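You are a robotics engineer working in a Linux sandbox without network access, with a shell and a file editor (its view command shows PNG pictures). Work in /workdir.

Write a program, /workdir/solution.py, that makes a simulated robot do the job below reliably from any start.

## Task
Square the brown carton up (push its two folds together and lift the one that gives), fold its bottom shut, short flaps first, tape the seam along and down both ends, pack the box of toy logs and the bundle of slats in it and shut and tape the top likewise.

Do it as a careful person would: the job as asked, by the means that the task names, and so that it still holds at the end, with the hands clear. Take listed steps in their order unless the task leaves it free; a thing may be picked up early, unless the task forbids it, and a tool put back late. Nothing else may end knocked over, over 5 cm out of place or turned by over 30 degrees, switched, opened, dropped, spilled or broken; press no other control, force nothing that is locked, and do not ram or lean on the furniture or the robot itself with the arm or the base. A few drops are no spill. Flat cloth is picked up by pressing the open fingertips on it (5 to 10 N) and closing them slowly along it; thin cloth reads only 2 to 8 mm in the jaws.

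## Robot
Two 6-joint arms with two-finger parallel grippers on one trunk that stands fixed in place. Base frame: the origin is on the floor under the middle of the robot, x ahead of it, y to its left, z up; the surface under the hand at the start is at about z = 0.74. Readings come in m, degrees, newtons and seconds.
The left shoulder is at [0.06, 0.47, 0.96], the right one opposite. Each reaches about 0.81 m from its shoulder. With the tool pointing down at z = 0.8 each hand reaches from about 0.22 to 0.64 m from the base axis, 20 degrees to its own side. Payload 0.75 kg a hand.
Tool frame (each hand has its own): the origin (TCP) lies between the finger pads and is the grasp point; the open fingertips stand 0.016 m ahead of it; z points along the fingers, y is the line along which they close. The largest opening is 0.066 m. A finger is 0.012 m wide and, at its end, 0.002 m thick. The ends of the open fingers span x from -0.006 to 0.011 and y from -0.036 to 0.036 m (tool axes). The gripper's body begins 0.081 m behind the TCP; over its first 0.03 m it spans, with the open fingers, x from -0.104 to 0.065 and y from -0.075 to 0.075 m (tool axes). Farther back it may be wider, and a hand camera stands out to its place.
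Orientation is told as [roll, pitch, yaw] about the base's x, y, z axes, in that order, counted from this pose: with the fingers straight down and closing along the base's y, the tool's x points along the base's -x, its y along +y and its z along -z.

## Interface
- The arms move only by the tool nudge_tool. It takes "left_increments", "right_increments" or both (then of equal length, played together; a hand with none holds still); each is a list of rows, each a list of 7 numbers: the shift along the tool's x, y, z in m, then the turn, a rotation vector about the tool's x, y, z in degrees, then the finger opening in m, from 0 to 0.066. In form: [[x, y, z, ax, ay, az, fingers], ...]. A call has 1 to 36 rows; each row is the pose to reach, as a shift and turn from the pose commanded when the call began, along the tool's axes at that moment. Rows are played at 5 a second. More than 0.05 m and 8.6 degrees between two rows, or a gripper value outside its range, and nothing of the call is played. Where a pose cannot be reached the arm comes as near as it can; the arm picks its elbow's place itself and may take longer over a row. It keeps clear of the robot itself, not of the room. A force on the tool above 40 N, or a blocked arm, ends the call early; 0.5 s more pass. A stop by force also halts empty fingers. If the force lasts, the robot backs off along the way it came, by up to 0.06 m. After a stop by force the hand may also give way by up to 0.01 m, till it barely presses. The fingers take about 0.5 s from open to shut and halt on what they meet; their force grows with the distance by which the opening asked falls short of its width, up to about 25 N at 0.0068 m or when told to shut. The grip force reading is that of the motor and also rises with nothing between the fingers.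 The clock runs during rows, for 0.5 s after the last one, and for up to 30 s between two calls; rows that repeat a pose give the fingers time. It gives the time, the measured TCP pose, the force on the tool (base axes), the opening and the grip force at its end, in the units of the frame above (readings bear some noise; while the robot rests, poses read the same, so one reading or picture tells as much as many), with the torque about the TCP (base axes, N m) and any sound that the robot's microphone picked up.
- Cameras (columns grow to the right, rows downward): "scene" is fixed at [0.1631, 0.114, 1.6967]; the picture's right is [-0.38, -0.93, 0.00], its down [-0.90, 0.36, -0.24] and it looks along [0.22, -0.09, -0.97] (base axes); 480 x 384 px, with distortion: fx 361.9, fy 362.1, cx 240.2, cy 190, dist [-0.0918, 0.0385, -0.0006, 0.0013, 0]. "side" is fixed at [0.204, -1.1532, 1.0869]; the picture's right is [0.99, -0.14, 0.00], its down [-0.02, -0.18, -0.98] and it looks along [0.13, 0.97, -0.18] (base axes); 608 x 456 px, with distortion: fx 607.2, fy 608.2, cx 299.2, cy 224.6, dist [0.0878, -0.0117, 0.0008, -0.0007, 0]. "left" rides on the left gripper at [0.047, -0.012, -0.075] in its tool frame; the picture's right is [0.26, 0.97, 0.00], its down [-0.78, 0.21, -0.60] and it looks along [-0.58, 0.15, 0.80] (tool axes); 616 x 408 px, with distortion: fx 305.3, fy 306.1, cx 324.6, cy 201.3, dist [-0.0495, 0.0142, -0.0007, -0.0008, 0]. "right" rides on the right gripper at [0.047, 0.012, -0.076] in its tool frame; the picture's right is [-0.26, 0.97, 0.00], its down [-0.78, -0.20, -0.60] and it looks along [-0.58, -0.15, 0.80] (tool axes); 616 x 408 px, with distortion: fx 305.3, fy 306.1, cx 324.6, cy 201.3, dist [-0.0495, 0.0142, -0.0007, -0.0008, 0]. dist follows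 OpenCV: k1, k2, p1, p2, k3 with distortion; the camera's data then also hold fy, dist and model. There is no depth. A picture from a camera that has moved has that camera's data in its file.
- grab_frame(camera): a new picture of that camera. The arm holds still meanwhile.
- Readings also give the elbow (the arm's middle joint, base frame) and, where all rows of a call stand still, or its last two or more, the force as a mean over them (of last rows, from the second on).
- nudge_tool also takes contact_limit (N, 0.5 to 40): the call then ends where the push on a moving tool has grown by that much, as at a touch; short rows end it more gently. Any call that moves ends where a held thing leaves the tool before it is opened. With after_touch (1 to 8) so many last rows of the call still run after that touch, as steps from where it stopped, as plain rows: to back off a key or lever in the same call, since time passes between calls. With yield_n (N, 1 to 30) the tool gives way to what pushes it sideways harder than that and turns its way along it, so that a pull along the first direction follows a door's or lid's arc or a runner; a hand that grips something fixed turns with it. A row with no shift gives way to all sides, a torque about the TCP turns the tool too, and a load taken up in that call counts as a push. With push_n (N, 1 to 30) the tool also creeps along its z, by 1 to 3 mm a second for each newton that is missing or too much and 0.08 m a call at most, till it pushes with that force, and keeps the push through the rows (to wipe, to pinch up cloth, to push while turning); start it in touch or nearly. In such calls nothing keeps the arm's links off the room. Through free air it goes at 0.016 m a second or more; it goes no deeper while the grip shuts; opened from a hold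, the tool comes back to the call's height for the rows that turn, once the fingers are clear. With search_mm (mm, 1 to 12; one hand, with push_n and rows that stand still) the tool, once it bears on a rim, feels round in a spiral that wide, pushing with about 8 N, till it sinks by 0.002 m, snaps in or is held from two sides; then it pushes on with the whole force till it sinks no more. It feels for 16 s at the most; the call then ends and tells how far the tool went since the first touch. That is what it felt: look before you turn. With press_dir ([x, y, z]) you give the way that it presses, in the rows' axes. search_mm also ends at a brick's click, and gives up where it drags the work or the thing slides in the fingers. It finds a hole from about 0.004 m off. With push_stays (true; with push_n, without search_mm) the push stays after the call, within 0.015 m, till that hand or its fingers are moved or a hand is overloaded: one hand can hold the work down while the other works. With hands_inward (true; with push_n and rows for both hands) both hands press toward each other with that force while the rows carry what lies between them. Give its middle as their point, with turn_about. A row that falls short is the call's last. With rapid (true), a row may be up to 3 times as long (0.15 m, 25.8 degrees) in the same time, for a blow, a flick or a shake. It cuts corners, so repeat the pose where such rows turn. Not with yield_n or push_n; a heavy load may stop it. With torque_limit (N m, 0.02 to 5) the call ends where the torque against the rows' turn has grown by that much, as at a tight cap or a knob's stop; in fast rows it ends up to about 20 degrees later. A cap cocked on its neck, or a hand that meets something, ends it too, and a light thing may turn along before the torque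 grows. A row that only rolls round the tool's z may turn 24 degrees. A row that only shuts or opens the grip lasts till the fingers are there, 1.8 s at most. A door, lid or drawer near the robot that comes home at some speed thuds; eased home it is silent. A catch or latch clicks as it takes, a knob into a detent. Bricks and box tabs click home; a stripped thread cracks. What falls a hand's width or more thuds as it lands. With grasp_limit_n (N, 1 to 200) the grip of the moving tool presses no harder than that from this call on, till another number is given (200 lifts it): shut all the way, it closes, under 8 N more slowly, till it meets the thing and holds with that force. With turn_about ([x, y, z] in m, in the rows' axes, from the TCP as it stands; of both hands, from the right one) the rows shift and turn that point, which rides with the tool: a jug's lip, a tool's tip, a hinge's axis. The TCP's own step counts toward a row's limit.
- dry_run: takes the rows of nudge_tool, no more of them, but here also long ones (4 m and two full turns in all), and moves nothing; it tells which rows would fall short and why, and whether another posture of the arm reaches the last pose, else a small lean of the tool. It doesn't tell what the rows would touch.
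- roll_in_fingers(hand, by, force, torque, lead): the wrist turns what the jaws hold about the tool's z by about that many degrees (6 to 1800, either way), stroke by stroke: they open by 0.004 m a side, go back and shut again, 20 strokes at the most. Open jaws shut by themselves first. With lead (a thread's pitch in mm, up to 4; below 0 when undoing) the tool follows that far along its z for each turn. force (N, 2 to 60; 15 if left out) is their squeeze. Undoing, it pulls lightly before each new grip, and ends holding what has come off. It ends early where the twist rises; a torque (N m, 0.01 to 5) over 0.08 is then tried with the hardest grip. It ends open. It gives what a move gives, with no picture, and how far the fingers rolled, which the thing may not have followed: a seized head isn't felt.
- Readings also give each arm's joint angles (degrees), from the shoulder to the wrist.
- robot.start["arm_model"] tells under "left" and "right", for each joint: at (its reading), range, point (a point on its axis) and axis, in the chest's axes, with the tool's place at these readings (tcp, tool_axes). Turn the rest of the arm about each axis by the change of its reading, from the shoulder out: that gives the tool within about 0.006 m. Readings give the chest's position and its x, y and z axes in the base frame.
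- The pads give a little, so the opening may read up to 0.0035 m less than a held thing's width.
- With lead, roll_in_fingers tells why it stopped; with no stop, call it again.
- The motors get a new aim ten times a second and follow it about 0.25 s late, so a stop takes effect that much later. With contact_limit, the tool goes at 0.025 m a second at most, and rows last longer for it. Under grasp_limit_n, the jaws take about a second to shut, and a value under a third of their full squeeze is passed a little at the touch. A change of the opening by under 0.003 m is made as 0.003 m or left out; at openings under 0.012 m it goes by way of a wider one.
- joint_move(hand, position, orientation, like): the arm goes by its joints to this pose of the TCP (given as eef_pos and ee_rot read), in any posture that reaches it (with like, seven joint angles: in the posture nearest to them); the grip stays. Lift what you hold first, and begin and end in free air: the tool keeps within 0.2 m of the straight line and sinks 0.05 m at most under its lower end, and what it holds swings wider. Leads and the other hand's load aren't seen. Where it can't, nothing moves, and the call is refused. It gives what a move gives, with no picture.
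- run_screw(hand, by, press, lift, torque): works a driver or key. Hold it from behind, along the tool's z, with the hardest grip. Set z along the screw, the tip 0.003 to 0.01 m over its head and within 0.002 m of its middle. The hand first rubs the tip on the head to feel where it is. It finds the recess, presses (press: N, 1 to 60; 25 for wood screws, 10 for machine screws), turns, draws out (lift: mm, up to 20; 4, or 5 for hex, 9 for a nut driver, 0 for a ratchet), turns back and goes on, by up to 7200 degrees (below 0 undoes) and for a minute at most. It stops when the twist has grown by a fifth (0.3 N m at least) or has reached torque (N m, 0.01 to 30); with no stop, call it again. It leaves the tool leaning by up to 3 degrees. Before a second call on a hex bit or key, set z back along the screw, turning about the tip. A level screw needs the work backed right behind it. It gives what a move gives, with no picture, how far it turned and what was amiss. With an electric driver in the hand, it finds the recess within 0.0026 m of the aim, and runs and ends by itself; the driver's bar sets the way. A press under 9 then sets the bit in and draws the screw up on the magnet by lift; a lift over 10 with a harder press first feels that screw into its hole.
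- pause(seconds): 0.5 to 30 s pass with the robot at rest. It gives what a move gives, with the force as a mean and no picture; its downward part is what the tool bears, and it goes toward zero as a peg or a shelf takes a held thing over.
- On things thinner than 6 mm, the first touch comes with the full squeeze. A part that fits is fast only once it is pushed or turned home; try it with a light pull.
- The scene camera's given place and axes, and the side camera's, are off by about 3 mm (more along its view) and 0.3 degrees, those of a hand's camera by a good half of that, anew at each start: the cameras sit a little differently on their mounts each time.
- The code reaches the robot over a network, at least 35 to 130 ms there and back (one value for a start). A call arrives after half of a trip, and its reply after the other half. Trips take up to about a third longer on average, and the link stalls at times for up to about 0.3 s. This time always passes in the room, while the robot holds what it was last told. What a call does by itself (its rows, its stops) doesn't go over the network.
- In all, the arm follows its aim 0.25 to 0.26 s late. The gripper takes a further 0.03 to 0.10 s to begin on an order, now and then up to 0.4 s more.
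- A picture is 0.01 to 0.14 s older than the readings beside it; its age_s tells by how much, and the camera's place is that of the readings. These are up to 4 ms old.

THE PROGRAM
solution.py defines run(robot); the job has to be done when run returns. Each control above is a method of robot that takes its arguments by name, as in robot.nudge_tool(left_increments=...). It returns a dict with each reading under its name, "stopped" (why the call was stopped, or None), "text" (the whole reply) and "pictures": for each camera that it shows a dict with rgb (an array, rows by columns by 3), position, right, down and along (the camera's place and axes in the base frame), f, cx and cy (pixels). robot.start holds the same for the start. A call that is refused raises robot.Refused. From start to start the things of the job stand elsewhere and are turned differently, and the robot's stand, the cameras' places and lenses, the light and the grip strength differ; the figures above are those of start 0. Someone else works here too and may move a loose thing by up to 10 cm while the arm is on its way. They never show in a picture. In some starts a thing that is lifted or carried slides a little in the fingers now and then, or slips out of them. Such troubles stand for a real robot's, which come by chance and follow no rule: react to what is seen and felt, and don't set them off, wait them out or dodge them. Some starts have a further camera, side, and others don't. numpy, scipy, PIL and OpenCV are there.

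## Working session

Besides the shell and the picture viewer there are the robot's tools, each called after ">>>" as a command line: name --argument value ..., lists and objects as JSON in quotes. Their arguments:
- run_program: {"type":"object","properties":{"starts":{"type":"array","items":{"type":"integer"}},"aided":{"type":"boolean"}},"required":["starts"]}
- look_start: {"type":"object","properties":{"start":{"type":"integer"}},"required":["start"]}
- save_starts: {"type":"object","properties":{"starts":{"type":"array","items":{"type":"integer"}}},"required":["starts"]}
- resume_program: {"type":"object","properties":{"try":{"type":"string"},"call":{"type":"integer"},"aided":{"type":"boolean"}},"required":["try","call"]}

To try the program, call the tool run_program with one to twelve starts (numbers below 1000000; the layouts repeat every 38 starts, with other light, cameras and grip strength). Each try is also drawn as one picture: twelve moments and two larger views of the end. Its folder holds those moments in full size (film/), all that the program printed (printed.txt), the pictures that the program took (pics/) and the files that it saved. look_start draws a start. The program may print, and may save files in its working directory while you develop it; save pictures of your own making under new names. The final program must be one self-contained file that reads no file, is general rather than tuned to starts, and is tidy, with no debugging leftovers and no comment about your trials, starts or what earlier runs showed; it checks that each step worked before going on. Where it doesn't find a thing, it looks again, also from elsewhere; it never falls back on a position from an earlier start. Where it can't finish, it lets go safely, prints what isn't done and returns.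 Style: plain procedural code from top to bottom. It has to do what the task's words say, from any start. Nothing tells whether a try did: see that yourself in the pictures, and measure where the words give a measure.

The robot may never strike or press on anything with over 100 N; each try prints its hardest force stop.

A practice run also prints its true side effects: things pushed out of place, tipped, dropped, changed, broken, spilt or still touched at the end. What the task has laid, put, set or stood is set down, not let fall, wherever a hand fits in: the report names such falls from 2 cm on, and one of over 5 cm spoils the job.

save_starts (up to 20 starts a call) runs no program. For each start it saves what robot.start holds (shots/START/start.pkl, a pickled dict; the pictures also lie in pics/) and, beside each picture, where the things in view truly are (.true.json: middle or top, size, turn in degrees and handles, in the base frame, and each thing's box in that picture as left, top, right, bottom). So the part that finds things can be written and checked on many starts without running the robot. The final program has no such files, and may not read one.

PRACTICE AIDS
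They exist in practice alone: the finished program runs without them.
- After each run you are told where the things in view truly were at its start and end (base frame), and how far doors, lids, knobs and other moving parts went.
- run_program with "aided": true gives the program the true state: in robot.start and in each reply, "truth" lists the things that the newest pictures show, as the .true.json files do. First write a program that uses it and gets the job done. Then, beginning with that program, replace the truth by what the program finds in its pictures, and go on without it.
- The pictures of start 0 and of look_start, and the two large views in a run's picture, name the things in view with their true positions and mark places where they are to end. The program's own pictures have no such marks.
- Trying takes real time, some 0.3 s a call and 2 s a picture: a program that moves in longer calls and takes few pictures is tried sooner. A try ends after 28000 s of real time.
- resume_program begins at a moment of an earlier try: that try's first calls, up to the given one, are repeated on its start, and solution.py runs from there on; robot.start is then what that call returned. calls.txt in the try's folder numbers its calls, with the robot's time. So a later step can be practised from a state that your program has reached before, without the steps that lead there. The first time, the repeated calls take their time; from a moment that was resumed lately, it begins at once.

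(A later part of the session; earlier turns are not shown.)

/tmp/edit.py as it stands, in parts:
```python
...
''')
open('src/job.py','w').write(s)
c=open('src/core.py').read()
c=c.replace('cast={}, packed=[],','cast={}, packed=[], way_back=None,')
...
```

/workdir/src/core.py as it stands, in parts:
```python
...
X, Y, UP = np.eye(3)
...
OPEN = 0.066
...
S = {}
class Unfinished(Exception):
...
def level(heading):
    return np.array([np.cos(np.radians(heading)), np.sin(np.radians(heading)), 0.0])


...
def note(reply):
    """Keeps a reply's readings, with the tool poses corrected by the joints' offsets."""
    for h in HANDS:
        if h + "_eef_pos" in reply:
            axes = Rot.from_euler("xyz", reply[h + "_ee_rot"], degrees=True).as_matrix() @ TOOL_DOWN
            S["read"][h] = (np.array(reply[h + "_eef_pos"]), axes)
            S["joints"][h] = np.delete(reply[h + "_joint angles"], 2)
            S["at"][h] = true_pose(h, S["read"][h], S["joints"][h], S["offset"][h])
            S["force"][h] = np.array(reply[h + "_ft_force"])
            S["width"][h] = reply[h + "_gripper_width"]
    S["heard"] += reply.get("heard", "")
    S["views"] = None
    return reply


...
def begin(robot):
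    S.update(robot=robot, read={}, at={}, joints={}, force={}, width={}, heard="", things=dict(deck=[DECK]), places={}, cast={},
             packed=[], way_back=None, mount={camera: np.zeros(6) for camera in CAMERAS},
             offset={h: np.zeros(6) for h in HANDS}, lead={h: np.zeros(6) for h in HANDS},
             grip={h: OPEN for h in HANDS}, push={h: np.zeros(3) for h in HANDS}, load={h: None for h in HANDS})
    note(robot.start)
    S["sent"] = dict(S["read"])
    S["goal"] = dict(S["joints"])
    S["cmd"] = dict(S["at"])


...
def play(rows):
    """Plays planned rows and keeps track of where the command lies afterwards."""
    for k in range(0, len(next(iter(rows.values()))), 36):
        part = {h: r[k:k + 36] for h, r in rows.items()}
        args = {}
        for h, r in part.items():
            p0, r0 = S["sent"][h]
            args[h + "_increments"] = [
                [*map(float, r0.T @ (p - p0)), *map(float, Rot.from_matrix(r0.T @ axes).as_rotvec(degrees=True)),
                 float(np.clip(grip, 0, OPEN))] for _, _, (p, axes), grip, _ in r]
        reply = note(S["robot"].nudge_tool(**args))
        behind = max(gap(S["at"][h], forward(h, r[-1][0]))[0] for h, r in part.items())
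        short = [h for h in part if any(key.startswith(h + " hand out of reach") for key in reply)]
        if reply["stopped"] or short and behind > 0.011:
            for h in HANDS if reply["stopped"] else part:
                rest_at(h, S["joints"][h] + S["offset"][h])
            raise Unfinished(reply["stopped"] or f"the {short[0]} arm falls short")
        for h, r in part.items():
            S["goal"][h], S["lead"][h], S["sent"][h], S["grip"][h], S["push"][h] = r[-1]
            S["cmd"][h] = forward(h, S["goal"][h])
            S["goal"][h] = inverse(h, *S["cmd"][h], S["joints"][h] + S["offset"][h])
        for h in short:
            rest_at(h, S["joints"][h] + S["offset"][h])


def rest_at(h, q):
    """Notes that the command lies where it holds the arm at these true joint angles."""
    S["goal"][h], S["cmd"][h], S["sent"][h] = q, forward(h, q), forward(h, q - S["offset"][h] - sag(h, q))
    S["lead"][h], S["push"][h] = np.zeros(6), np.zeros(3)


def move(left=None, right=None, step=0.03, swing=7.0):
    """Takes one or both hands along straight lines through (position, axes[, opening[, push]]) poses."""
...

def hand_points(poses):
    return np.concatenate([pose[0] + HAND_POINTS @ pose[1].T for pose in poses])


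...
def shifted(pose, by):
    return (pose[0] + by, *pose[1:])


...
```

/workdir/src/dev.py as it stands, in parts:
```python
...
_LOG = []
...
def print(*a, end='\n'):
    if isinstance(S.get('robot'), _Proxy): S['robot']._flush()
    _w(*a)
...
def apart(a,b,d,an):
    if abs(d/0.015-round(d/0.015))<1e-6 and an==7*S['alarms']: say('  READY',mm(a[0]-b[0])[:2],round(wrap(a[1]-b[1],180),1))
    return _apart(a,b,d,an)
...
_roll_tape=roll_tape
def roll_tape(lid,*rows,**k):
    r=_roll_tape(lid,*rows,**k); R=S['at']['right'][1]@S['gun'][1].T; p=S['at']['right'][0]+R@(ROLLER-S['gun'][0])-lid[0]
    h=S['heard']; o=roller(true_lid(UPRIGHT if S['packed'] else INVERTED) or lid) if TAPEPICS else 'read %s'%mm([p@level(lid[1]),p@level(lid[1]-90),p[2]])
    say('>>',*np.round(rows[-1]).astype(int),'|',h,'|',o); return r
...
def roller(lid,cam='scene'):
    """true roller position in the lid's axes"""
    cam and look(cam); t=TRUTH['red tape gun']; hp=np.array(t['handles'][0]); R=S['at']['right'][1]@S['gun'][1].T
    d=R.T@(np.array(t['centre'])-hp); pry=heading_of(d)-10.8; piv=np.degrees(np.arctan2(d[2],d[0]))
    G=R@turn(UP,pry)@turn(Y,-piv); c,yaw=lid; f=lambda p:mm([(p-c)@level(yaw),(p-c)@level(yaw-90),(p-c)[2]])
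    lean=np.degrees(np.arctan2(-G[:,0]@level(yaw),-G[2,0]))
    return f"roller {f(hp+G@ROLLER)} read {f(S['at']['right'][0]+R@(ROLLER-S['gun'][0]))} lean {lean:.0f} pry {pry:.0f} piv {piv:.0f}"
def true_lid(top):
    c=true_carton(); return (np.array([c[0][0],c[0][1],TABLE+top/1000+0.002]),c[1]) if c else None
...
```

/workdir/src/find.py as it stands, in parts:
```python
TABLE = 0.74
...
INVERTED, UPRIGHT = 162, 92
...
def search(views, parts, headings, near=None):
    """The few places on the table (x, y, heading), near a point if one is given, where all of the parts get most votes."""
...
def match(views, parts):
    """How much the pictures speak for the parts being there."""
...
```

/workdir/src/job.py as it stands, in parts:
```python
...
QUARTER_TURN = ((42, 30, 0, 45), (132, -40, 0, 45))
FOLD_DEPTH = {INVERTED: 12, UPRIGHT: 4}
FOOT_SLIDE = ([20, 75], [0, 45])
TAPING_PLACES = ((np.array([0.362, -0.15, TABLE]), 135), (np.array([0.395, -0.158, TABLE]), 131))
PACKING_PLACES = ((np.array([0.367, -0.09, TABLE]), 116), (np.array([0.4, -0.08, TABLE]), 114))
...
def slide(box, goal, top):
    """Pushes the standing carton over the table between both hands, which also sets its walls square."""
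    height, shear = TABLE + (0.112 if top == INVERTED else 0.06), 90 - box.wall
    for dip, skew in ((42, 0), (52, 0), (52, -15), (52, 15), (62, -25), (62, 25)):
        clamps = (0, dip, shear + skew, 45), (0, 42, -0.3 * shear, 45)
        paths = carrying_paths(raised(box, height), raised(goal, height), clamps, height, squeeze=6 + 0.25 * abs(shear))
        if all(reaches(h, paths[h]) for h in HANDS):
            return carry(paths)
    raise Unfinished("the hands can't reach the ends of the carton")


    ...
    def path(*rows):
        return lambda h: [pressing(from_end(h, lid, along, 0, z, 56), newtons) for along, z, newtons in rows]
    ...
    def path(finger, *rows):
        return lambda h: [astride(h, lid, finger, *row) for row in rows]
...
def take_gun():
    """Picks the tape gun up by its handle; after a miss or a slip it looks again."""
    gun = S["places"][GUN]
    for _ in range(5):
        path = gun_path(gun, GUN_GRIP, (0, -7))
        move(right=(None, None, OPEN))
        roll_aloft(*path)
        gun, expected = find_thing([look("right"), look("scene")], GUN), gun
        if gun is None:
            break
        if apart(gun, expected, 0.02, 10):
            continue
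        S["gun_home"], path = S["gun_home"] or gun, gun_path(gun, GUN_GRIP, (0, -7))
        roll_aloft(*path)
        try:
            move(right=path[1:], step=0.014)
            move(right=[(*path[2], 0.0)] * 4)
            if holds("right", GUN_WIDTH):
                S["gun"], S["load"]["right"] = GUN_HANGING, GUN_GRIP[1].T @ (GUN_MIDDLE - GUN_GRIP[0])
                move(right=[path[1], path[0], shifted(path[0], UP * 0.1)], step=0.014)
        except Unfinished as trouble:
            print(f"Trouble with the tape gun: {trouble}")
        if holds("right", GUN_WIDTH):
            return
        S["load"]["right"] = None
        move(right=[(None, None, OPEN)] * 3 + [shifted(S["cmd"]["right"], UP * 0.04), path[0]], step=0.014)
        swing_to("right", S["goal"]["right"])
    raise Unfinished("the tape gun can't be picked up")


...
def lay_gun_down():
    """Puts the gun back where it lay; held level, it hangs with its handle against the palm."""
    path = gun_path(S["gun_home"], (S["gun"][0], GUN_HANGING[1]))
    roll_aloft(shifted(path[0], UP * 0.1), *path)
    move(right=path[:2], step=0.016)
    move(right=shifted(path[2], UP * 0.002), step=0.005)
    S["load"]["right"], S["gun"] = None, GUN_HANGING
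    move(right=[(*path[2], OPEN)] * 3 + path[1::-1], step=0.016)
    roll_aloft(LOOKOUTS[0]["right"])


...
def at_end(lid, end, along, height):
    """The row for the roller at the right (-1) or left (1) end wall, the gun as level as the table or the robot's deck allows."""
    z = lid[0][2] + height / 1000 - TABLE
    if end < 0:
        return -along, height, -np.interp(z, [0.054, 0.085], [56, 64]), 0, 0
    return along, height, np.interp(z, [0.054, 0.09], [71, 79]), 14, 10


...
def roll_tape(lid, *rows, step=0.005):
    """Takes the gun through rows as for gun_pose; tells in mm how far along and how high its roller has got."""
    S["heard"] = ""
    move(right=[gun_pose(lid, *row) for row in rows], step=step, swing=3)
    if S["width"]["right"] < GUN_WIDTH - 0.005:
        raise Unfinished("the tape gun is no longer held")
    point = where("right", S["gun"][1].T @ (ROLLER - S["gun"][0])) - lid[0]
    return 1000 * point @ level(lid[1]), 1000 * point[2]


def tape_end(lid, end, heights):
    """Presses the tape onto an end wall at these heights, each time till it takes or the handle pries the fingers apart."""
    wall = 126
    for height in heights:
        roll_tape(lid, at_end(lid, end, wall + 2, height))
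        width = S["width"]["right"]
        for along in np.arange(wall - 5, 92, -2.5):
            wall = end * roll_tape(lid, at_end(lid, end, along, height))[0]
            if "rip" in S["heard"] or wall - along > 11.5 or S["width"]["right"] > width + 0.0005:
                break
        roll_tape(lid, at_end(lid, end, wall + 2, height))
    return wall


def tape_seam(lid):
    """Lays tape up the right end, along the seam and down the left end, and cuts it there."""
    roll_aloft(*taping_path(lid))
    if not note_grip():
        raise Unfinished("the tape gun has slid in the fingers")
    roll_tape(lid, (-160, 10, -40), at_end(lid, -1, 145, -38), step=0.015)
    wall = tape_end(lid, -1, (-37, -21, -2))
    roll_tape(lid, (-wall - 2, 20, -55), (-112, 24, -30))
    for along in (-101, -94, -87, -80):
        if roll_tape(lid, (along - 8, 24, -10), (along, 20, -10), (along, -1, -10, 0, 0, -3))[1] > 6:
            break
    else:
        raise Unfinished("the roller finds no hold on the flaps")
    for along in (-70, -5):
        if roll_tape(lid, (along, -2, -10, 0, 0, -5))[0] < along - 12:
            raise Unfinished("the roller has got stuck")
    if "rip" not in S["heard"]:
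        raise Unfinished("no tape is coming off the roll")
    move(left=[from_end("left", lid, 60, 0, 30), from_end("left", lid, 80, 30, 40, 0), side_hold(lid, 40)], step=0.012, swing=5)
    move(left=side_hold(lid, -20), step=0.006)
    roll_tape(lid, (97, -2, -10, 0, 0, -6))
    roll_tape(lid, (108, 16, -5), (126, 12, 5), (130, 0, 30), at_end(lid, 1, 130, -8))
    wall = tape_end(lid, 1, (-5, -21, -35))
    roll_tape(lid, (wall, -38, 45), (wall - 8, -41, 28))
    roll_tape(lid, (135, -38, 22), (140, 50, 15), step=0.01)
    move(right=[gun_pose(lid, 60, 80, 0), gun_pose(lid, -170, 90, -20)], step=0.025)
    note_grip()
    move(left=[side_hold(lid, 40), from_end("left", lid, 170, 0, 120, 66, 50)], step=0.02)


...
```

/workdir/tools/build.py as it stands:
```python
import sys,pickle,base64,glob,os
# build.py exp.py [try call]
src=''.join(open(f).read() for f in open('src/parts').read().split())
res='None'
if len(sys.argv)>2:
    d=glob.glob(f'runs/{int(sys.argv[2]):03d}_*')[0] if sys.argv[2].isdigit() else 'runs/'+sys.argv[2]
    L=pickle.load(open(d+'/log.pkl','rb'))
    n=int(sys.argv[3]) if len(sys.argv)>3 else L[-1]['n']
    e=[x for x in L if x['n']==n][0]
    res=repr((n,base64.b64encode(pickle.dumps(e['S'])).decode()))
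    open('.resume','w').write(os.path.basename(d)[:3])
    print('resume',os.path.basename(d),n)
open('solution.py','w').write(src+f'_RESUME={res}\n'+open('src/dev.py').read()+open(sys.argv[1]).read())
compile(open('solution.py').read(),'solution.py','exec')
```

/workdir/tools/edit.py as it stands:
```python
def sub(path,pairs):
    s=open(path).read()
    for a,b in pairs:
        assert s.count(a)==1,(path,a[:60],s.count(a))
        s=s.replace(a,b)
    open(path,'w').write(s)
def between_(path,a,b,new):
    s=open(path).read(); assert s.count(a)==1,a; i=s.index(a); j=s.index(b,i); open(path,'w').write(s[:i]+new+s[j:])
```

```bash
cd /workdir; for f in core job find see dev; do cp src/$f.py src/${f}_p1.py; done; cat > /tmp/e1.py <<'E'
import sys; sys.path.insert(0,'tools')
from edit import *
sub('src/core.py',[
('''    S["heard"] += reply.get("heard", "")\n''','''    S["rips"] += reply.get("heard", "").count("rip")\n'''),
('''heard="", things''','''rips=0, things'''),
('''                rest_at(h, S["joints"][h] + S["offset"][h])
            raise Unfinished(reply["stopped"] or''','''                rest_at(h, S["joints"][h] + S["offset"][h])
            S["grip"].update({h: r[0][3] for h, r in part.items()})
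            raise Unfinished(reply["stopped"] or'''),
('''def hand_points(poses):''','''def lower(h, pose):
    """Lets a hand sink gently to a pose, or to just above what it meets on the last centimetre."""
    move(**{h: shifted(pose, UP * 0.01)}, step=0.008)
    free = S["force"][h][2]
    for height in (0.008, 0.006, 0.004, 0.002, 0):
        move(**{h: shifted(pose, UP * height)})
        if S["force"][h][2] > free + 9:
            return move(**{h: shifted(pose, UP * (height + 0.0015))})


def hand_points(poses):'''),
])
sub('src/job.py',[
('''            move(right=path[1:], step=0.014)
            move(right=[(*path[2], 0.0)] * 4)
''','''            move(right=path[1], step=0.014)
            lower("right", path[2])
            move(right=[(None, None, 0.0)] * 4)
'''),
('''    move(right=shifted(path[2], UP * 0.002), step=0.005)
''','''    lower("right", path[2])
'''),
('''    move(right=[(*path[2], OPEN)] * 3 + path[1::-1], step=0.016)''','''    move(right=[(None, None, OPEN)] * 3 + path[1::-1], step=0.016)'''),
('''    S["heard"] = ""
''',''),
('''        width = S["width"]["right"]
        for along in np.arange(wall - 5, 92, -2.5):
            wall = end * roll_tape(lid, at_end(lid, end, along, height))[0]
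            if "rip" in S["heard"] or wall - along > 11.5 or S["width"]["right"] > width + 0.0005:
                break
''','''        width, rips = S["width"]["right"], S["rips"]
        for along in np.arange(wall - 5, 92, -2.5):
            wall, risen = roll_tape(lid, at_end(lid, end, along, height)) * [end, 1] - [0, height]
            if S["rips"] > rips or wall - along > 11.5 or risen > 5 or S["width"]["right"] > width + 0.0005:
                break
'''),
('''    return 1000 * point @ level(lid[1]), 1000 * point[2]''','''    return 1000 * np.array([point @ level(lid[1]), point[2]])'''),
('''till it takes or the handle pries the fingers apart."""''','''till it takes or the gun begins to give way."""'''),
('''    wall = tape_end(lid, -1, (-37, -21, -2))
''','''    rips = S["rips"]
    wall = tape_end(lid, -1, (-37, -21, -2))
'''),
('''        if roll_tape(lid, (along - 8, 24, -10), (along, 20, -10), (along, -1, -10, 0, 0, -3))[1] > 6:
            break
    else:
        raise Unfinished("the roller finds no hold on the flaps")
    for along in (-70, -5):
        if roll_tape(lid, (along, -2, -10, 0, 0, -5))[0] < along - 12:
            raise Unfinished("the roller has got stuck")
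    if "rip" not in S["heard"]:
''','''        got, height = roll_tape(lid, (along - 8, 24, -10), (along, 20, -10), (along, -1, -10, 0, 0, -3))
        if height > 6 and got > along - 3.5 and roll_tape(lid, (along + 25, -2, -10, 0, 0, -5))[0] > along + 15:
            break
    if roll_tape(lid, (-5, -2, -10, 0, 0, -5))[0] < -17:
        raise Unfinished("the roller has got stuck")
    if S["rips"] == rips:
'''),
('''(-5, -21, -35))''','''(-11, -23, -35))'''),
('''    height, shear = TABLE + (0.112 if top == INVERTED else 0.06), 90 - box.wall
''','''    height, roll, shear = *SLIDING_HOLD[top], 90 - box.wall
'''),
('''(0, dip, shear + skew, 45), (0, 42, -0.3 * shear, 45)''','''(0, dip, shear + skew, roll), (0, 42, -0.3 * shear, roll)'''),
('''FOLD_DEPTH = {INVERTED: 12, UPRIGHT: 4}
''','''FOLD_DEPTH = {INVERTED: 12, UPRIGHT: 4}
SLIDING_HOLD = {INVERTED: (TABLE + 0.112, 45), UPRIGHT: (TABLE + 0.068, -40)}
'''),
])
sub('src/dev.py',[
('''    r=_roll_tape(lid,*rows,**k); R=''','''    n0=len(_LOG); r=_roll_tape(lid,*rows,**k); R='''),
('''    h=S['heard']; o=roller(true_lid(UP''','''    h=' '.join(e['reply'].get('heard','') for e in _LOG[n0:]); o=roller(true_lid(UP'''),
])
E
python3 /tmp/e1.py; python3 tools/build.py exp/m0.py; python3 - <<'E'
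import glob,re
for d in sorted(glob.glob('runs/10[123]*')):
    T=open(d+'/log.txt').read().split('\n')
    print(d[5:],[re.search(r'read \[(.*?)\]',l)[1].split()[::2] for l in T if re.match(r'>> -(101|94|87) -1 ',l)])
E
```

```text
101_start19 []
101_start9 []
102_start21 [['-98', '13'], ['-99', '11']]
102_start22 [['-111', '7'], ['-109', '14'], ['-98', '12'], ['-99', '10']]
102_start23 [['-100', '11']]
102_start24 [['-104', '14']]
102_start25 [['-99', '12']]
102_start26 [['-99', '14'], ['-97', '10']]
102_start27 []
102_start28 [['-99', '13'], ['-98', '12']]
102_start29 [['-99', '12'], ['-96', '7']]
102_start30 [['-98', '16'], ['-97', '12']]
102_start31 [['-99', '17'], ['-97', '9']]
102_start33 [['-100', '11'], ['-98', '9']]
103_start24 [['-100', '13'], ['-109', '13']]
103_start25 [['-105', '17'], ['-99', '11']]
103_start34 [['-100', '14'], ['-97', '11']]
103_start35 [['-98', '19'], ['-96', '15']]
103_start36 [['-100', '8'], ['-99', '8'], ['-99', '8'], ['-98', '8']]
103_start37 [['-99', '14'], ['-111', '-4'], ['-91', '9'], ['-101', '-3'], ['-99', '-3'], ['-95', '-3']]
103_start47 [['-100', '13'], ['-101', '12'], ['-99', '12']]
103_start48 [['-105', '8'], ['-109', '4'], ['-95', '11'], ['-106', '10'], ['-114', '1'], ['-94', '10']]
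103_start51 [['-99', '11'], ['-100', '10'], ['-98', '10']]
103_start57 [['-100', '10'], ['-97', '8']]
103_start58 []
103_start70 [['-102', '14'], ['-98', '11']]
```

```bash
cd /workdir; cat > /tmp/e2.py <<'E'
import sys; sys.path.insert(0,'tools')
from edit import *
sub('src/job.py',[
('''[0] > along + 15:
            break
''','''[0] > along + 15:
            break
    else:
        raise Unfinished("the roller finds no hold on the flaps")
''')])
E
python3 /tmp/e2.py; python3 tools/build.py exp/m0.py; sed -n '/^def tape_end/,/^def is_taped/p' src/job.py
```

```text
def tape_end(lid, end, heights):
    """Presses the tape onto an end wall at these heights, each time till it takes or the gun begins to give way."""
    wall = 126
    for height in heights:
        roll_tape(lid, at_end(lid, end, wall + 2, height))
        width, rips = S["width"]["right"], S["rips"]
        for along in np.arange(wall - 5, 92, -2.5):
            wall, risen = roll_tape(lid, at_end(lid, end, along, height)) * [end, 1] - [0, height]
            if S["rips"] > rips or wall - along > 11.5 or risen > 5 or S["width"]["right"] > width + 0.0005:
                break
        roll_tape(lid, at_end(lid, end, wall + 2, height))
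    return wall


def tape_seam(lid):
    """Lays tape up the right end, along the seam and down the left end, and cuts it there."""
    roll_aloft(*taping_path(lid))
    if not note_grip():
        raise Unfinished("the tape gun has slid in the fingers")
    roll_tape(lid, (-160, 10, -40), at_end(lid, -1, 145, -38), step=0.015)
    rips = S["rips"]
    wall = tape_end(lid, -1, (-37, -21, -2))
    roll_tape(lid, (-wall - 2, 20, -55), (-112, 24, -30))
    for along in (-101, -94, -87, -80):
        got, height = roll_tape(lid, (along - 8, 24, -10), (along, 20, -10), (along, -1, -10, 0, 0, -3))
        if height > 6 and got > along - 3.5 and roll_tape(lid, (along + 25, -2, -10, 0, 0, -5))[0] > along + 15:
            break
    else:
        raise Unfinished("the roller finds no hold on the flaps")
    if roll_tape(lid, (-5, -2, -10, 0, 0, -5))[0] < -17:
        raise Unfinished("the roller has got stuck")
    if S["rips"] == rips:
        raise Unfinished("no tape is coming off the roll")
    move(left=[from_end("left", lid, 60, 0, 30), from_end("left", lid, 80, 30, 40, 0), side_hold(lid, 40)], step=0.012, swing=5)
    move(left=side_hold(lid, -20), step=0.006)
    roll_tape(lid, (97, -2, -10, 0, 0, -6))
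    roll_tape(lid, (108, 16, -5), (126, 12, 5), (130, 0, 30), at_end(lid, 1, 130, -8))
    wall = tape_end(lid, 1, (-11, -23, -35))
    roll_tape(lid, (wall, -38, 45), (wall - 8, -41, 28))
    roll_tape(lid, (135, -38, 22), (140, 50, 15), step=0.01)
    move(right=[gun_pose(lid, 60, 80, 0), gun_pose(lid, -170, 90, -20)], step=0.025)
    note_grip()
    move(left=[side_hold(lid, 40), from_end("left", lid, 170, 0, 120, 66, 50)], step=0.02)


def is_taped(lid, depth):
```

>>> run_program --starts '[38,39,40,41,42,43,44,45,46,49,50,52]' --aided true

```text
start 38: the program ran to its end; ended at 769 s after 414 calls; force stops 0; side effects: none; picture: runs/104_start38/film.png
truly, at the start (base frame, m): brown carton middle [0.377, -0.025, 0.742], turned -85.0 degrees; box of toy logs middle [0.342, 0.185, 0.761], turned 74.0 degrees; brown carton inside top [0.338, -0.028, 0.813], turned -85.0 degrees; bundle of slats middle [0.563, 0.203, 0.755], turned 174.0 degrees; brown carton back bottom flap middle [0.307, -0.171, 0.751], turned to 0.0 degrees (shut 90.0, open 0.0); brown carton back wall middle [0.388, -0.165, 0.751], turned to 178.0 degrees (shut 90.0, open 0.0); brown carton right bottom flap middle [0.314, -0.206, 0.744], turned to -0.0 degrees (shut 90.0, open 0.0); brown carton right wall middle [0.391, -0.2, 0.744], turned to 2.0 degrees (shut 90.0, open 0.0); brown carton front bottom flap middle [0.296, -0.032, 0.742], turned to 0.0 degrees (shut 90.0, open 0.0); brown carton back top flap middle [0.469, -0.158, 0.751], turned to 0.0 degrees (shut 90.0, open 0.0); brown carton left bottom flap middle [0.297, 0.004, 0.748], turned to 0.0 degrees (shut 90.0, open 0.0); brown carton left wall middle [0.374, 0.01, 0.748], turned to 2.0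 degrees (shut 90.0, open 0.0); brown carton right top flap middle [0.468, -0.194, 0.744], turned to -0.0 degrees (shut 90.0, open 0.0); brown carton front top flap middle [0.458, -0.019, 0.742], turned to 0.0 degrees (shut 90.0, open 0.0); brown carton left top flap middle [0.451, 0.016, 0.748], turned to 0.0 degrees (shut 90.0, open 0.0); carton leaflet middle [0.663, -0.061, 0.873], turned -84.0 degrees
truly, at the end (base frame, m): brown carton middle [0.411, -0.099, 0.787], turned -47.0 degrees; box of toy logs middle [0.372, -0.164, 0.768], turned 132.0 degrees; brown carton inside top [0.358, -0.148, 0.748], turned -47.0 degrees; bundle of slats middle [0.37, -0.161, 0.804], turned 132.0 degrees; brown carton right top flap middle [0.407, -0.2, 0.829], turned to 89.8 degrees (shut 90.0, open 0.0); red tape gun middle [0.49, -0.41, 0.769], turned -4.0 degrees; brown carton right wall middle [0.431, -0.226, 0.787], turned to 90.0 degrees (shut 90.0, open 0.0); brown carton back top flap middle [0.332, -0.172, 0.833], turned to 90.0 degrees (shut 90.0, open 0.0); brown carton front top flap middle [0.385, -0.123, 0.833], turned to 90.2 degrees (shut 90.0, open 0.0); brown carton back wall middle [0.305, -0.196, 0.787], turned to 90.0 degrees (shut 90.0, open 0.0)
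truly, parts that move: brown carton back bottom flap turns from 90 (shut) to 0 (open) degrees: 0 at the start, 0 to 90.3 on the way, 90 at the end; brown carton back wall turns from 90 (shut) to 0 (open) degrees: 178 at the start, 45 to 178 on the way, 90 at the end; brown carton right bottom flap turns from 90 (shut) to 0 (open) degrees: -0 at the start, -0 to 114.8 on the way, 89.7 at the end; brown carton right wall turns from 90 (shut) to 0 (open) degrees: 2 at the start, 2 to 135.1 on the way, 90 at the end; brown carton front bottom flap turns from 90 (shut) to 0 (open) degrees: 0 at the start, 0 to 90.4 on the way, 90 at the end; brown carton back top flap turns from 90 (shut) to 0 (open) degrees: 0 at the start, -39.9 to 90.4 on the way, 90 at the end; brown carton left bottom flap turns from 90 (shut) to 0 (open) degrees: 0 at the start, 0 to 122.8 on the way, 89.7 at the end; brown carton left wall turns from 90 (shut) to 0 (open) degrees: 2 at the start, 2 to 135.1 on the way, 90 at the end

start 39: the program ran to its end; ended at 826 s after 413 calls; force stops 0; side effects: none; picture: runs/104_start39/film.png
truly, at the start (base frame, m): brown carton middle [0.351, -0.058, 0.742], turned -84.0 degrees; box of toy logs middle [0.373, 0.138, 0.761], turned -25.0 degrees; brown carton inside top [0.311, -0.062, 0.813], turned -84.0 degrees; bundle of slats middle [0.55, 0.122, 0.755], turned -3.0 degrees; brown carton back wall middle [0.366, -0.197, 0.751], turned to 178.0 degrees (shut 90.0, open 0.0); brown carton back bottom flap middle [0.285, -0.206, 0.751], turned to 0.0 degrees (shut 90.0, open 0.0); brown carton left wall middle [0.347, -0.023, 0.748], turned to 2.0 degrees (shut 90.0, open 0.0); brown carton front bottom flap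 middle [0.27, -0.067, 0.742], turned to 0.0 degrees (shut 90.0, open 0.0); brown carton left bottom flap middle [0.27, -0.032, 0.748], turned to 0.0 degrees (shut 90.0, open 0.0); brown carton right wall middle [0.37, -0.232, 0.744], turned to 2.0 degrees (shut 90.0, open 0.0); brown carton back top flap middle [0.447, -0.188, 0.751], turned to 0.0 degrees (shut 90.0, open 0.0); brown carton front top flap middle [0.431, -0.049, 0.742], turned to 0.0 degrees (shut 90.0, open 0.0); brown carton right bottom flap middle [0.293, -0.241, 0.744], turned to -0.0 degrees (shut 90.0, open 0.0); brown carton left top flap middle [0.424, -0.015, 0.748], turned to 0.0 degrees (shut 90.0, open 0.0); brown carton right top flap middle [0.447, -0.224, 0.744], turned to -0.0 degrees (shut 90.0, open 0.0); carton leaflet middle [0.702, -0.135, 0.873], turned -85.0 degrees
truly, at the end (base frame, m): brown carton middle [0.406, -0.093, 0.787], turned -43.0 degrees; box of toy logs middle [0.366, -0.156, 0.768], turned -43.0 degrees; brown carton inside top [0.357, -0.145, 0.748], turned -43.0 degrees; bundle of slats middle [0.363, -0.156, 0.804], turned -43.0 degrees; brown carton right top flap middle [0.408, -0.193, 0.829], turned to 89.9 degrees (shut 90.0, open 0.0); red tape gun middle [0.509, -0.446, 0.769], turned 6.0 degrees; brown carton right wall middle [0.433, -0.218, 0.787], turned to 91.2 degrees (shut 90.0, open 0.0); brown carton back top flap middle [0.33, -0.17, 0.833], turned to 89.9 degrees (shut 90.0, open 0.0); brown carton front top flap middle [0.382, -0.119, 0.833], turned to 90.2 degrees (shut 90.0, open 0.0); brown carton back wall middle [0.305, -0.196, 0.787], turned to 88.8 degrees (shut 90.0, open 0.0)
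truly, parts that move: brown carton back wall turns from 90 (shut) to 0 (open) degrees: 178 at the start, 45 to 178 on the way, 88.8 at the end; brown carton back bottom flap turns from 90 (shut) to 0 (open) degrees: 0 at the start, 0 to 90.3 on the way, 90 at the end; brown carton left wall turns from 90 (shut) to 0 (open) degrees: 2 at the start, 2 to 135 on the way, 91.2 at the end; brown carton front bottom flap turns from 90 (shut) to 0 (open) degrees: 0 at the start, 0 to 90.4 on the way, 90 at the end; brown carton left bottom flap turns from 90 (shut) to 0 (open) degrees: 0 at the start, 0 to 125.8 on the way, 89.7 at the end; brown carton right wall turns from 90 (shut) to 0 (open) degrees: 2 at the start, 2 to 135 on the way, 91.2 at the end; brown carton back top flap turns from 90 (shut) to 0 (open) degrees: 0 at the start, -40.1 to 90.4 on the way, 89.9 at the end; brown carton front top flap turns from 90 (shut) to 0 (open) degrees: 0 at the start, -37.1 to 90.3 on the way, 90.2 at the end

start 40: the program ran to its end; ended at 796 s after 415 calls; force stops 0; side effects: none; picture: runs/104_start40/film.png
truly, at the start (base frame, m): brown carton middle [0.437, -0.01, 0.742], turned -90.0 degrees; box of toy logs middle [0.446, 0.238, 0.761], turned 2.0 degrees; brown carton inside top [0.397, -0.01, 0.813], turned -90.0 degrees; bundle of slats middle [0.542, 0.18, 0.755], turned 0.0 degrees; brown carton back bottom flap middle [0.356, -0.15, 0.751], turned to 0.0 degrees (shut 90.0, open 0.0); brown carton right bottom flap middle [0.36, -0.185, 0.744], turned to -0.0 degrees (shut 90.0, open 0.0); brown carton back wall middle [0.437, -0.15, 0.751], turned to 178.0 degrees (shut 90.0, open 0.0); brown carton front bottom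 flap middle [0.356, -0.01, 0.742], turned to 0.0 degrees (shut 90.0, open 0.0); brown carton right wall middle [0.437, -0.185, 0.744], turned to 2.0 degrees (shut 90.0, open 0.0); brown carton left bottom flap middle [0.36, 0.025, 0.748], turned to 0.0 degrees (shut 90.0, open 0.0); brown carton left wall middle [0.437, 0.025, 0.748], turned to 2.0 degrees (shut 90.0, open 0.0); brown carton back top flap middle [0.518, -0.15, 0.751], turned to 0.0 degrees (shut 90.0, open 0.0); brown carton right top flap middle [0.514, -0.185, 0.744], turned to -0.0 degrees (shut 90.0, open 0.0); brown carton front top flap middle [0.518, -0.01, 0.742], turned to 0.0 degrees (shut 90.0, open 0.0); brown carton left top flap middle [0.514, 0.025, 0.748], turned to 0.0 degrees (shut 90.0, open 0.0); red tape gun middle [0.456, -0.365, 0.769], turned 0.0 degrees
truly, at the end (base frame, m): brown carton middle [0.412, -0.101, 0.787], turned -45.0 degrees; box of toy logs middle [0.374, -0.167, 0.768], turned -46.0 degrees; brown carton inside top [0.362, -0.152, 0.748], turned -45.0 degrees; bundle of slats middle [0.372, -0.168, 0.804], turned -44.0 degrees; brown carton right top flap middle [0.412, -0.201, 0.829], turned to 89.9 degrees (shut 90.0, open 0.0); red tape gun middle [0.447, -0.365, 0.769], turned 1.0 degrees; brown carton right wall middle [0.436, -0.226, 0.787], turned to 91.1 degrees (shut 90.0, open 0.0); brown carton back top flap middle [0.334, -0.176, 0.833], turned to 90.0 degrees (shut 90.0, open 0.0); brown carton front top flap middle [0.387, -0.126, 0.833], turned to 90.2 degrees (shut 90.0, open 0.0); brown carton back wall middle [0.309, -0.201, 0.787], turned to 88.9 degrees (shut 90.0, open 0.0); brown carton right bottom flap middle [0.412, -0.201, 0.745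], turned to 89.7 degrees (shut 90.0, open 0.0)
truly, parts that move: brown carton back bottom flap turns from 90 (shut) to 0 (open) degrees: 0 at the start, 0 to 90.3 on the way, 90 at the end; brown carton right bottom flap turns from 90 (shut) to 0 (open) degrees: -0 at the start, -0 to 116.1 on the way, 89.7 at the end; brown carton back wall turns from 90 (shut) to 0 (open) degrees: 178 at the start, 45 to 178 on the way, 88.9 at the end; brown carton front bottom flap turns from 90 (shut) to 0 (open) degrees: 0 at the start, 0 to 90.4 on the way, 90 at the end; brown carton right wall turns from 90 (shut) to 0 (open) degrees: 2 at the start, 2 to 135 on the way, 91.1 at the end; brown carton left bottom flap turns from 90 (shut) to 0 (open) degrees: 0 at the start, 0 to 125.2 on the way, 89.7 at the end; brown carton left wall turns from 90 (shut) to 0 (open) degrees: 2 at the start, 2 to 135 on the way, 91.1 at the end; brown carton back top flap turns from 90 (shut) to 0 (open) degrees: 0 at the start, -39.1 to 90.4 on the way, 90 at the end

start 41: the program ran to its end; ended at 763 s after 403 calls; force stops 0; side effects: none; picture: runs/104_start41/film.png
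truly, at the start (base frame, m): brown carton middle [0.437, -0.06, 0.742], turned -90.0 degrees; box of toy logs middle [0.33, 0.129, 0.761], turned 106.0 degrees; brown carton inside top [0.397, -0.06, 0.813], turned -90.0 degrees; bundle of slats middle [0.581, 0.163, 0.755], turned -160.0 degrees; brown carton back bottom flap middle [0.356, -0.2, 0.751], turned to 0.0 degrees (shut 90.0, open 0.0); brown carton right bottom flap middle [0.36, -0.235, 0.744], turned to -0.0 degrees (shut 90.0, open 0.0); brown carton front bottom flap middle [0.356, -0.06, 0.742], turned to 0.0 degrees (shut 90.0, open 0.0); brown carton back wall middle [0.437, -0.2, 0.751], turned to 178.0 degrees (shut 90.0, open 0.0); brown carton left bottom flap middle [0.36, -0.025, 0.748], turned to 0.0 degrees (shut 90.0, open 0.0); brown carton right wall middle [0.437, -0.235, 0.744], turned to 2.0 degrees (shut 90.0, open 0.0); brown carton left wall middle [0.437, -0.025, 0.748], turned to 2.0 degrees (shut 90.0, open 0.0); brown carton back top flap middle [0.518, -0.2, 0.751], turned to 0.0 degrees (shut 90.0, open 0.0); brown carton front top flap middle [0.518, -0.06, 0.742], turned to 0.0 degrees (shut 90.0, open 0.0); brown carton left top flap middle [0.514, -0.025, 0.748], turned to 0.0 degrees (shut 90.0, open 0.0); red tape gun middle [0.456, -0.415, 0.769], turned 0.0 degrees
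truly, at the end (base frame, m): brown carton middle [0.411, -0.106, 0.787], turned -44.0 degrees; box of toy logs middle [0.37, -0.167, 0.768], turned 137.0 degrees; brown carton inside top [0.361, -0.158, 0.748], turned -44.0 degrees; bundle of slats middle [0.371, -0.167, 0.804], turned 136.0 degrees; brown carton right top flap middle [0.412, -0.204, 0.829], turned to 89.9 degrees (shut 90.0, open 0.0); red tape gun middle [0.445, -0.417, 0.769], turned -4.0 degrees; brown carton right wall middle [0.437, -0.23, 0.787], turned to 92.0 degrees (shut 90.0, open 0.0); brown carton back top flap middle [0.333, -0.18, 0.833], turned to 89.9 degrees (shut 90.0, open 0.0); brown carton front top flap middle [0.386, -0.132, 0.833], turned to 90.2 degrees (shut 90.0, open 0.0); brown carton back wall middle [0.308, -0.206, 0.787], turned to 88.0 degrees (shut 90.0, open 0.0); brown carton right bottom flap middle [0.412, -0.204, 0.745], turned to 89.7 degrees (shut 90.0, open 0.0)
truly, parts that move: brown carton back bottom flap turns from 90 (shut) to 0 (open) degrees: 0 at the start, 0 to 90.3 on the way, 90 at the end; brown carton right bottom flap turns from 90 (shut) to 0 (open) degrees: -0 at the start, -0 to 116.2 on the way, 89.7 at the end; brown carton front bottom flap turns from 90 (shut) to 0 (open) degrees: 0 at the start, 0 to 90.4 on the way, 90 at the end; brown carton back wall turns from 90 (shut) to 0 (open) degrees: 178 at the start, 45 to 178 on the way, 88 at the end; brown carton left bottom flap turns from 90 (shut) to 0 (open) degrees: 0 at the start, 0 to 125.5 on the way, 89.7 at the end; brown carton right wall turns from 90 (shut) to 0 (open) degrees: 2 at the start, 2 to 135.1 on the way, 92 at the end; brown carton left wall turns from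 90 (shut) to 0 (open) degrees: 2 at the start, 2 to 135.1 on the way, 92 at the end; brown carton back top flap turns from 90 (shut) to 0 (open) degrees: 0 at the start, -39.2 to 90.4 on the way, 89.9 at the end

start 42: the program ran to its end; ended at 776 s after 414 calls; force stops 0; side effects: none; picture: runs/104_start42/film.png
truly, at the start (base frame, m): brown carton middle [0.465, -0.077, 0.742], turned -105.0 degrees; box of toy logs middle [0.419, 0.133, 0.761], turned -147.0 degrees; brown carton inside top [0.427, -0.067, 0.813], turned -105.0 degrees; bundle of slats middle [0.667, 0.146, 0.755], turned 178.0 degrees; packing scale tare button middle [0.285, 0.741, 0.899], slid to -0.0 (shut 0.0, open 0.002); packing scale middle [0.23, 0.827, 0.889], turned 0.0 degrees; brown carton back bottom flap middle [0.35, -0.191, 0.751], turned to 0.0 degrees (shut 90.0, open 0.0); brown carton back wall middle [0.429, -0.212, 0.751], turned to 178.0 degrees (shut 90.0, open 0.0); brown carton right bottom flap middle [0.345, -0.226, 0.744], turned to -0.0 degrees (shut 90.0, open 0.0); brown carton back top flap middle [0.507, -0.234, 0.751], turned to 0.0 degrees (shut 90.0, open 0.0); brown carton front bottom flap middle [0.387, -0.056, 0.742], turned to 0.0 degrees (shut 90.0, open 0.0); brown carton left bottom flap middle [0.4, -0.023, 0.748], turned to 0.0 degrees (shut 90.0, open 0.0); brown carton left wall middle [0.474, -0.043, 0.748], turned to 2.0 degrees (shut 90.0, open 0.0); brown carton front top flap middle [0.544, -0.099, 0.742], turned to 0.0 degrees (shut 90.0, open 0.0); red tape gun middle [0.462, -0.408, 0.769], turned -1.0 degrees; brown carton left top flap middle [0.549, -0.064, 0.748], turned to 0.0 degrees (shut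 90.0, open 0.0)
truly, at the end (base frame, m): brown carton middle [0.41, -0.097, 0.787], turned -46.0 degrees; box of toy logs middle [0.371, -0.161, 0.768], turned -46.0 degrees; brown carton inside top [0.359, -0.147, 0.748], turned -46.0 degrees; bundle of slats middle [0.37, -0.156, 0.804], turned 134.0 degrees; brown carton right top flap middle [0.408, -0.197, 0.829], turned to 89.8 degrees (shut 90.0, open 0.0); red tape gun middle [0.454, -0.4, 0.769], turned 0.0 degrees; brown carton right wall middle [0.432, -0.223, 0.787], turned to 90.4 degrees (shut 90.0, open 0.0); brown carton back top flap middle [0.332, -0.171, 0.833], turned to 89.9 degrees (shut 90.0, open 0.0); brown carton front top flap middle [0.385, -0.122, 0.833], turned to 90.1 degrees (shut 90.0, open 0.0); brown carton back wall middle [0.306, -0.196, 0.787], turned to 89.6 degrees (shut 90.0, open 0.0)
truly, parts that move: packing scale tare button slides from 0 (shut) to 2 (open) mm: -0 at the start, -0 to -0 on the way, -0 at the end; brown carton back bottom flap turns from 90 (shut) to 0 (open) degrees: 0 at the start, 0 to 90.3 on the way, 90 at the end; brown carton back wall turns from 90 (shut) to 0 (open) degrees: 178 at the start, 45 to 178 on the way, 89.6 at the end; brown carton right bottom flap turns from 90 (shut) to 0 (open) degrees: -0 at the start, -0 to 120.3 on the way, 89.7 at the end; brown carton back top flap turns from 90 (shut) to 0 (open) degrees: 0 at the start, -40.6 to 90.4 on the way, 89.9 at the end; brown carton front bottom flap turns from 90 (shut) to 0 (open) degrees: 0 at the start, 0 to 90.4 on the way, 90 at the end; brown carton left bottom flap turns from 90 (shut) to 0 (open) degrees: 0 at the start, 0 to 125.6 on the way, 89.7 at the end; brown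 carton left wall turns from 90 (shut) to 0 (open) degrees: 2 at the start, 2 to 135.1 on the way, 90.4 at the end

start 43: the program ran to its end; ended at 794 s after 411 calls; force stops 0; side effects: none; picture: runs/104_start43/film.png
truly, at the start (base frame, m): brown carton middle [0.414, -0.074, 0.742], turned -90.0 degrees; box of toy logs middle [0.32, 0.132, 0.761], turned 108.0 degrees; brown carton inside top [0.375, -0.074, 0.813], turned -90.0 degrees; bundle of slats middle [0.465, 0.156, 0.755], turned -12.0 degrees; brown carton back wall middle [0.415, -0.214, 0.751], turned to 178.0 degrees (shut 90.0, open 0.0); brown carton back bottom flap middle [0.334, -0.214, 0.751], turned to 0.0 degrees (shut 90.0, open 0.0); brown carton right bottom flap middle [0.338, -0.249, 0.744], turned to -0.0 degrees (shut 90.0, open 0.0); brown carton front bottom flap middle [0.333, -0.074, 0.742], turned to 0.0 degrees (shut 90.0, open 0.0); brown carton back top flap middle [0.497, -0.213, 0.751], turned to 0.0 degrees (shut 90.0, open 0.0); brown carton left wall middle [0.414, -0.039, 0.748], turned to 2.0 degrees (shut 90.0, open 0.0); brown carton left bottom flap middle [0.337, -0.039, 0.748], turned to 0.0 degrees (shut 90.0, open 0.0); brown carton front top flap middle [0.496, -0.073, 0.742], turned to 0.0 degrees (shut 90.0, open 0.0); brown carton left top flap middle [0.491, -0.038, 0.748], turned to 0.0 degrees (shut 90.0, open 0.0); carton leaflet middle [0.705, -0.124, 0.873], turned -94.0 degrees; red tape gun middle [0.442, -0.448, 0.769], turned 11.0 degrees
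truly, at the end (base frame, m): brown carton middle [0.403, -0.105, 0.787], turned -42.0 degrees; box of toy logs middle [0.361, -0.166, 0.768], turned 138.0 degrees; brown carton inside top [0.355, -0.158, 0.748], turned -42.0 degrees; bundle of slats middle [0.362, -0.168, 0.804], turned -42.0 degrees; brown carton right top flap middle [0.406, -0.203, 0.829], turned to 89.9 degrees (shut 90.0, open 0.0); red tape gun middle [0.439, -0.439, 0.769], turned 12.0 degrees; brown carton right wall middle [0.431, -0.228, 0.787], turned to 92.5 degrees (shut 90.0, open 0.0); brown carton back top flap middle [0.326, -0.18, 0.833], turned to 90.0 degrees (shut 90.0, open 0.0); brown carton front top flap middle [0.379, -0.131, 0.833], turned to 90.2 degrees (shut 90.0, open 0.0); brown carton back wall middle [0.302, -0.207, 0.787], turned to 87.5 degrees (shut 90.0, open 0.0); brown carton right bottom flap middle [0.406, -0.203, 0.745], turned to 89.7 degrees (shut 90.0, open 0.0)
truly, parts that move: brown carton back wall turns from 90 (shut) to 0 (open) degrees: 178 at the start, 45 to 178 on the way, 87.5 at the end; brown carton back bottom flap turns from 90 (shut) to 0 (open) degrees: 0 at the start, 0 to 90.3 on the way, 90 at the end; brown carton right bottom flap turns from 90 (shut) to 0 (open) degrees: -0 at the start, -0 to 117.6 on the way, 89.7 at the end; brown carton front bottom flap turns from 90 (shut) to 0 (open) degrees: 0 at the start, 0 to 90.4 on the way, 90 at the end; brown carton back top flap turns from 90 (shut) to 0 (open) degrees: 0 at the start, -40.5 to 90.4 on the way, 90 at the end; brown carton left wall turns from 90 (shut) to 0 (open) degrees: 2 at the start, 2 to 135.1 on the way, 92.5 at the end; brown carton left bottom flap turns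 from 90 (shut) to 0 (open) degrees: 0 at the start, 0 to 125.7 on the way, 89.7 at the end; brown carton front top flap turns from 90 (shut) to 0 (open) degrees: 0 at the start, -37.1 to 90.3 on the way, 90.2 at the end

start 44: the program ran to its end; ended at 785 s after 401 calls; force stops 0; side effects: none; picture: runs/104_start44/film.png
truly, at the start (base frame, m): brown carton middle [0.366, -0.028, 0.742], turned -83.0 degrees; box of toy logs middle [0.338, 0.179, 0.761], turned -152.0 degrees; brown carton inside top [0.327, -0.033, 0.813], turned -83.0 degrees; bundle of slats middle [0.58, 0.22, 0.755], turned -155.0 degrees; brown carton back wall middle [0.384, -0.166, 0.751], turned to 178.0 degrees (shut 90.0, open 0.0); brown carton front bottom flap middle [0.286, -0.038, 0.742], turned to 0.0 degrees (shut 90.0, open 0.0); brown carton left wall middle [0.362, 0.007, 0.748], turned to 2.0 degrees (shut 90.0, open 0.0); brown carton back bottom flap middle [0.303, -0.177, 0.751], turned to 0.0 degrees (shut 90.0, open 0.0); brown carton left bottom flap middle [0.285, -0.003, 0.748], turned to 0.0 degrees (shut 90.0, open 0.0); brown carton front top flap middle [0.447, -0.017, 0.742], turned to 0.0 degrees (shut 90.0, open 0.0); brown carton back top flap middle [0.465, -0.156, 0.751], turned to 0.0 degrees (shut 90.0, open 0.0); brown carton left top flap middle [0.439, 0.017, 0.748], turned to 0.0 degrees (shut 90.0, open 0.0); carton leaflet middle [0.616, -0.067, 0.873], turned -92.0 degrees; red tape gun middle [0.464, -0.397, 0.769], turned -1.0 degrees
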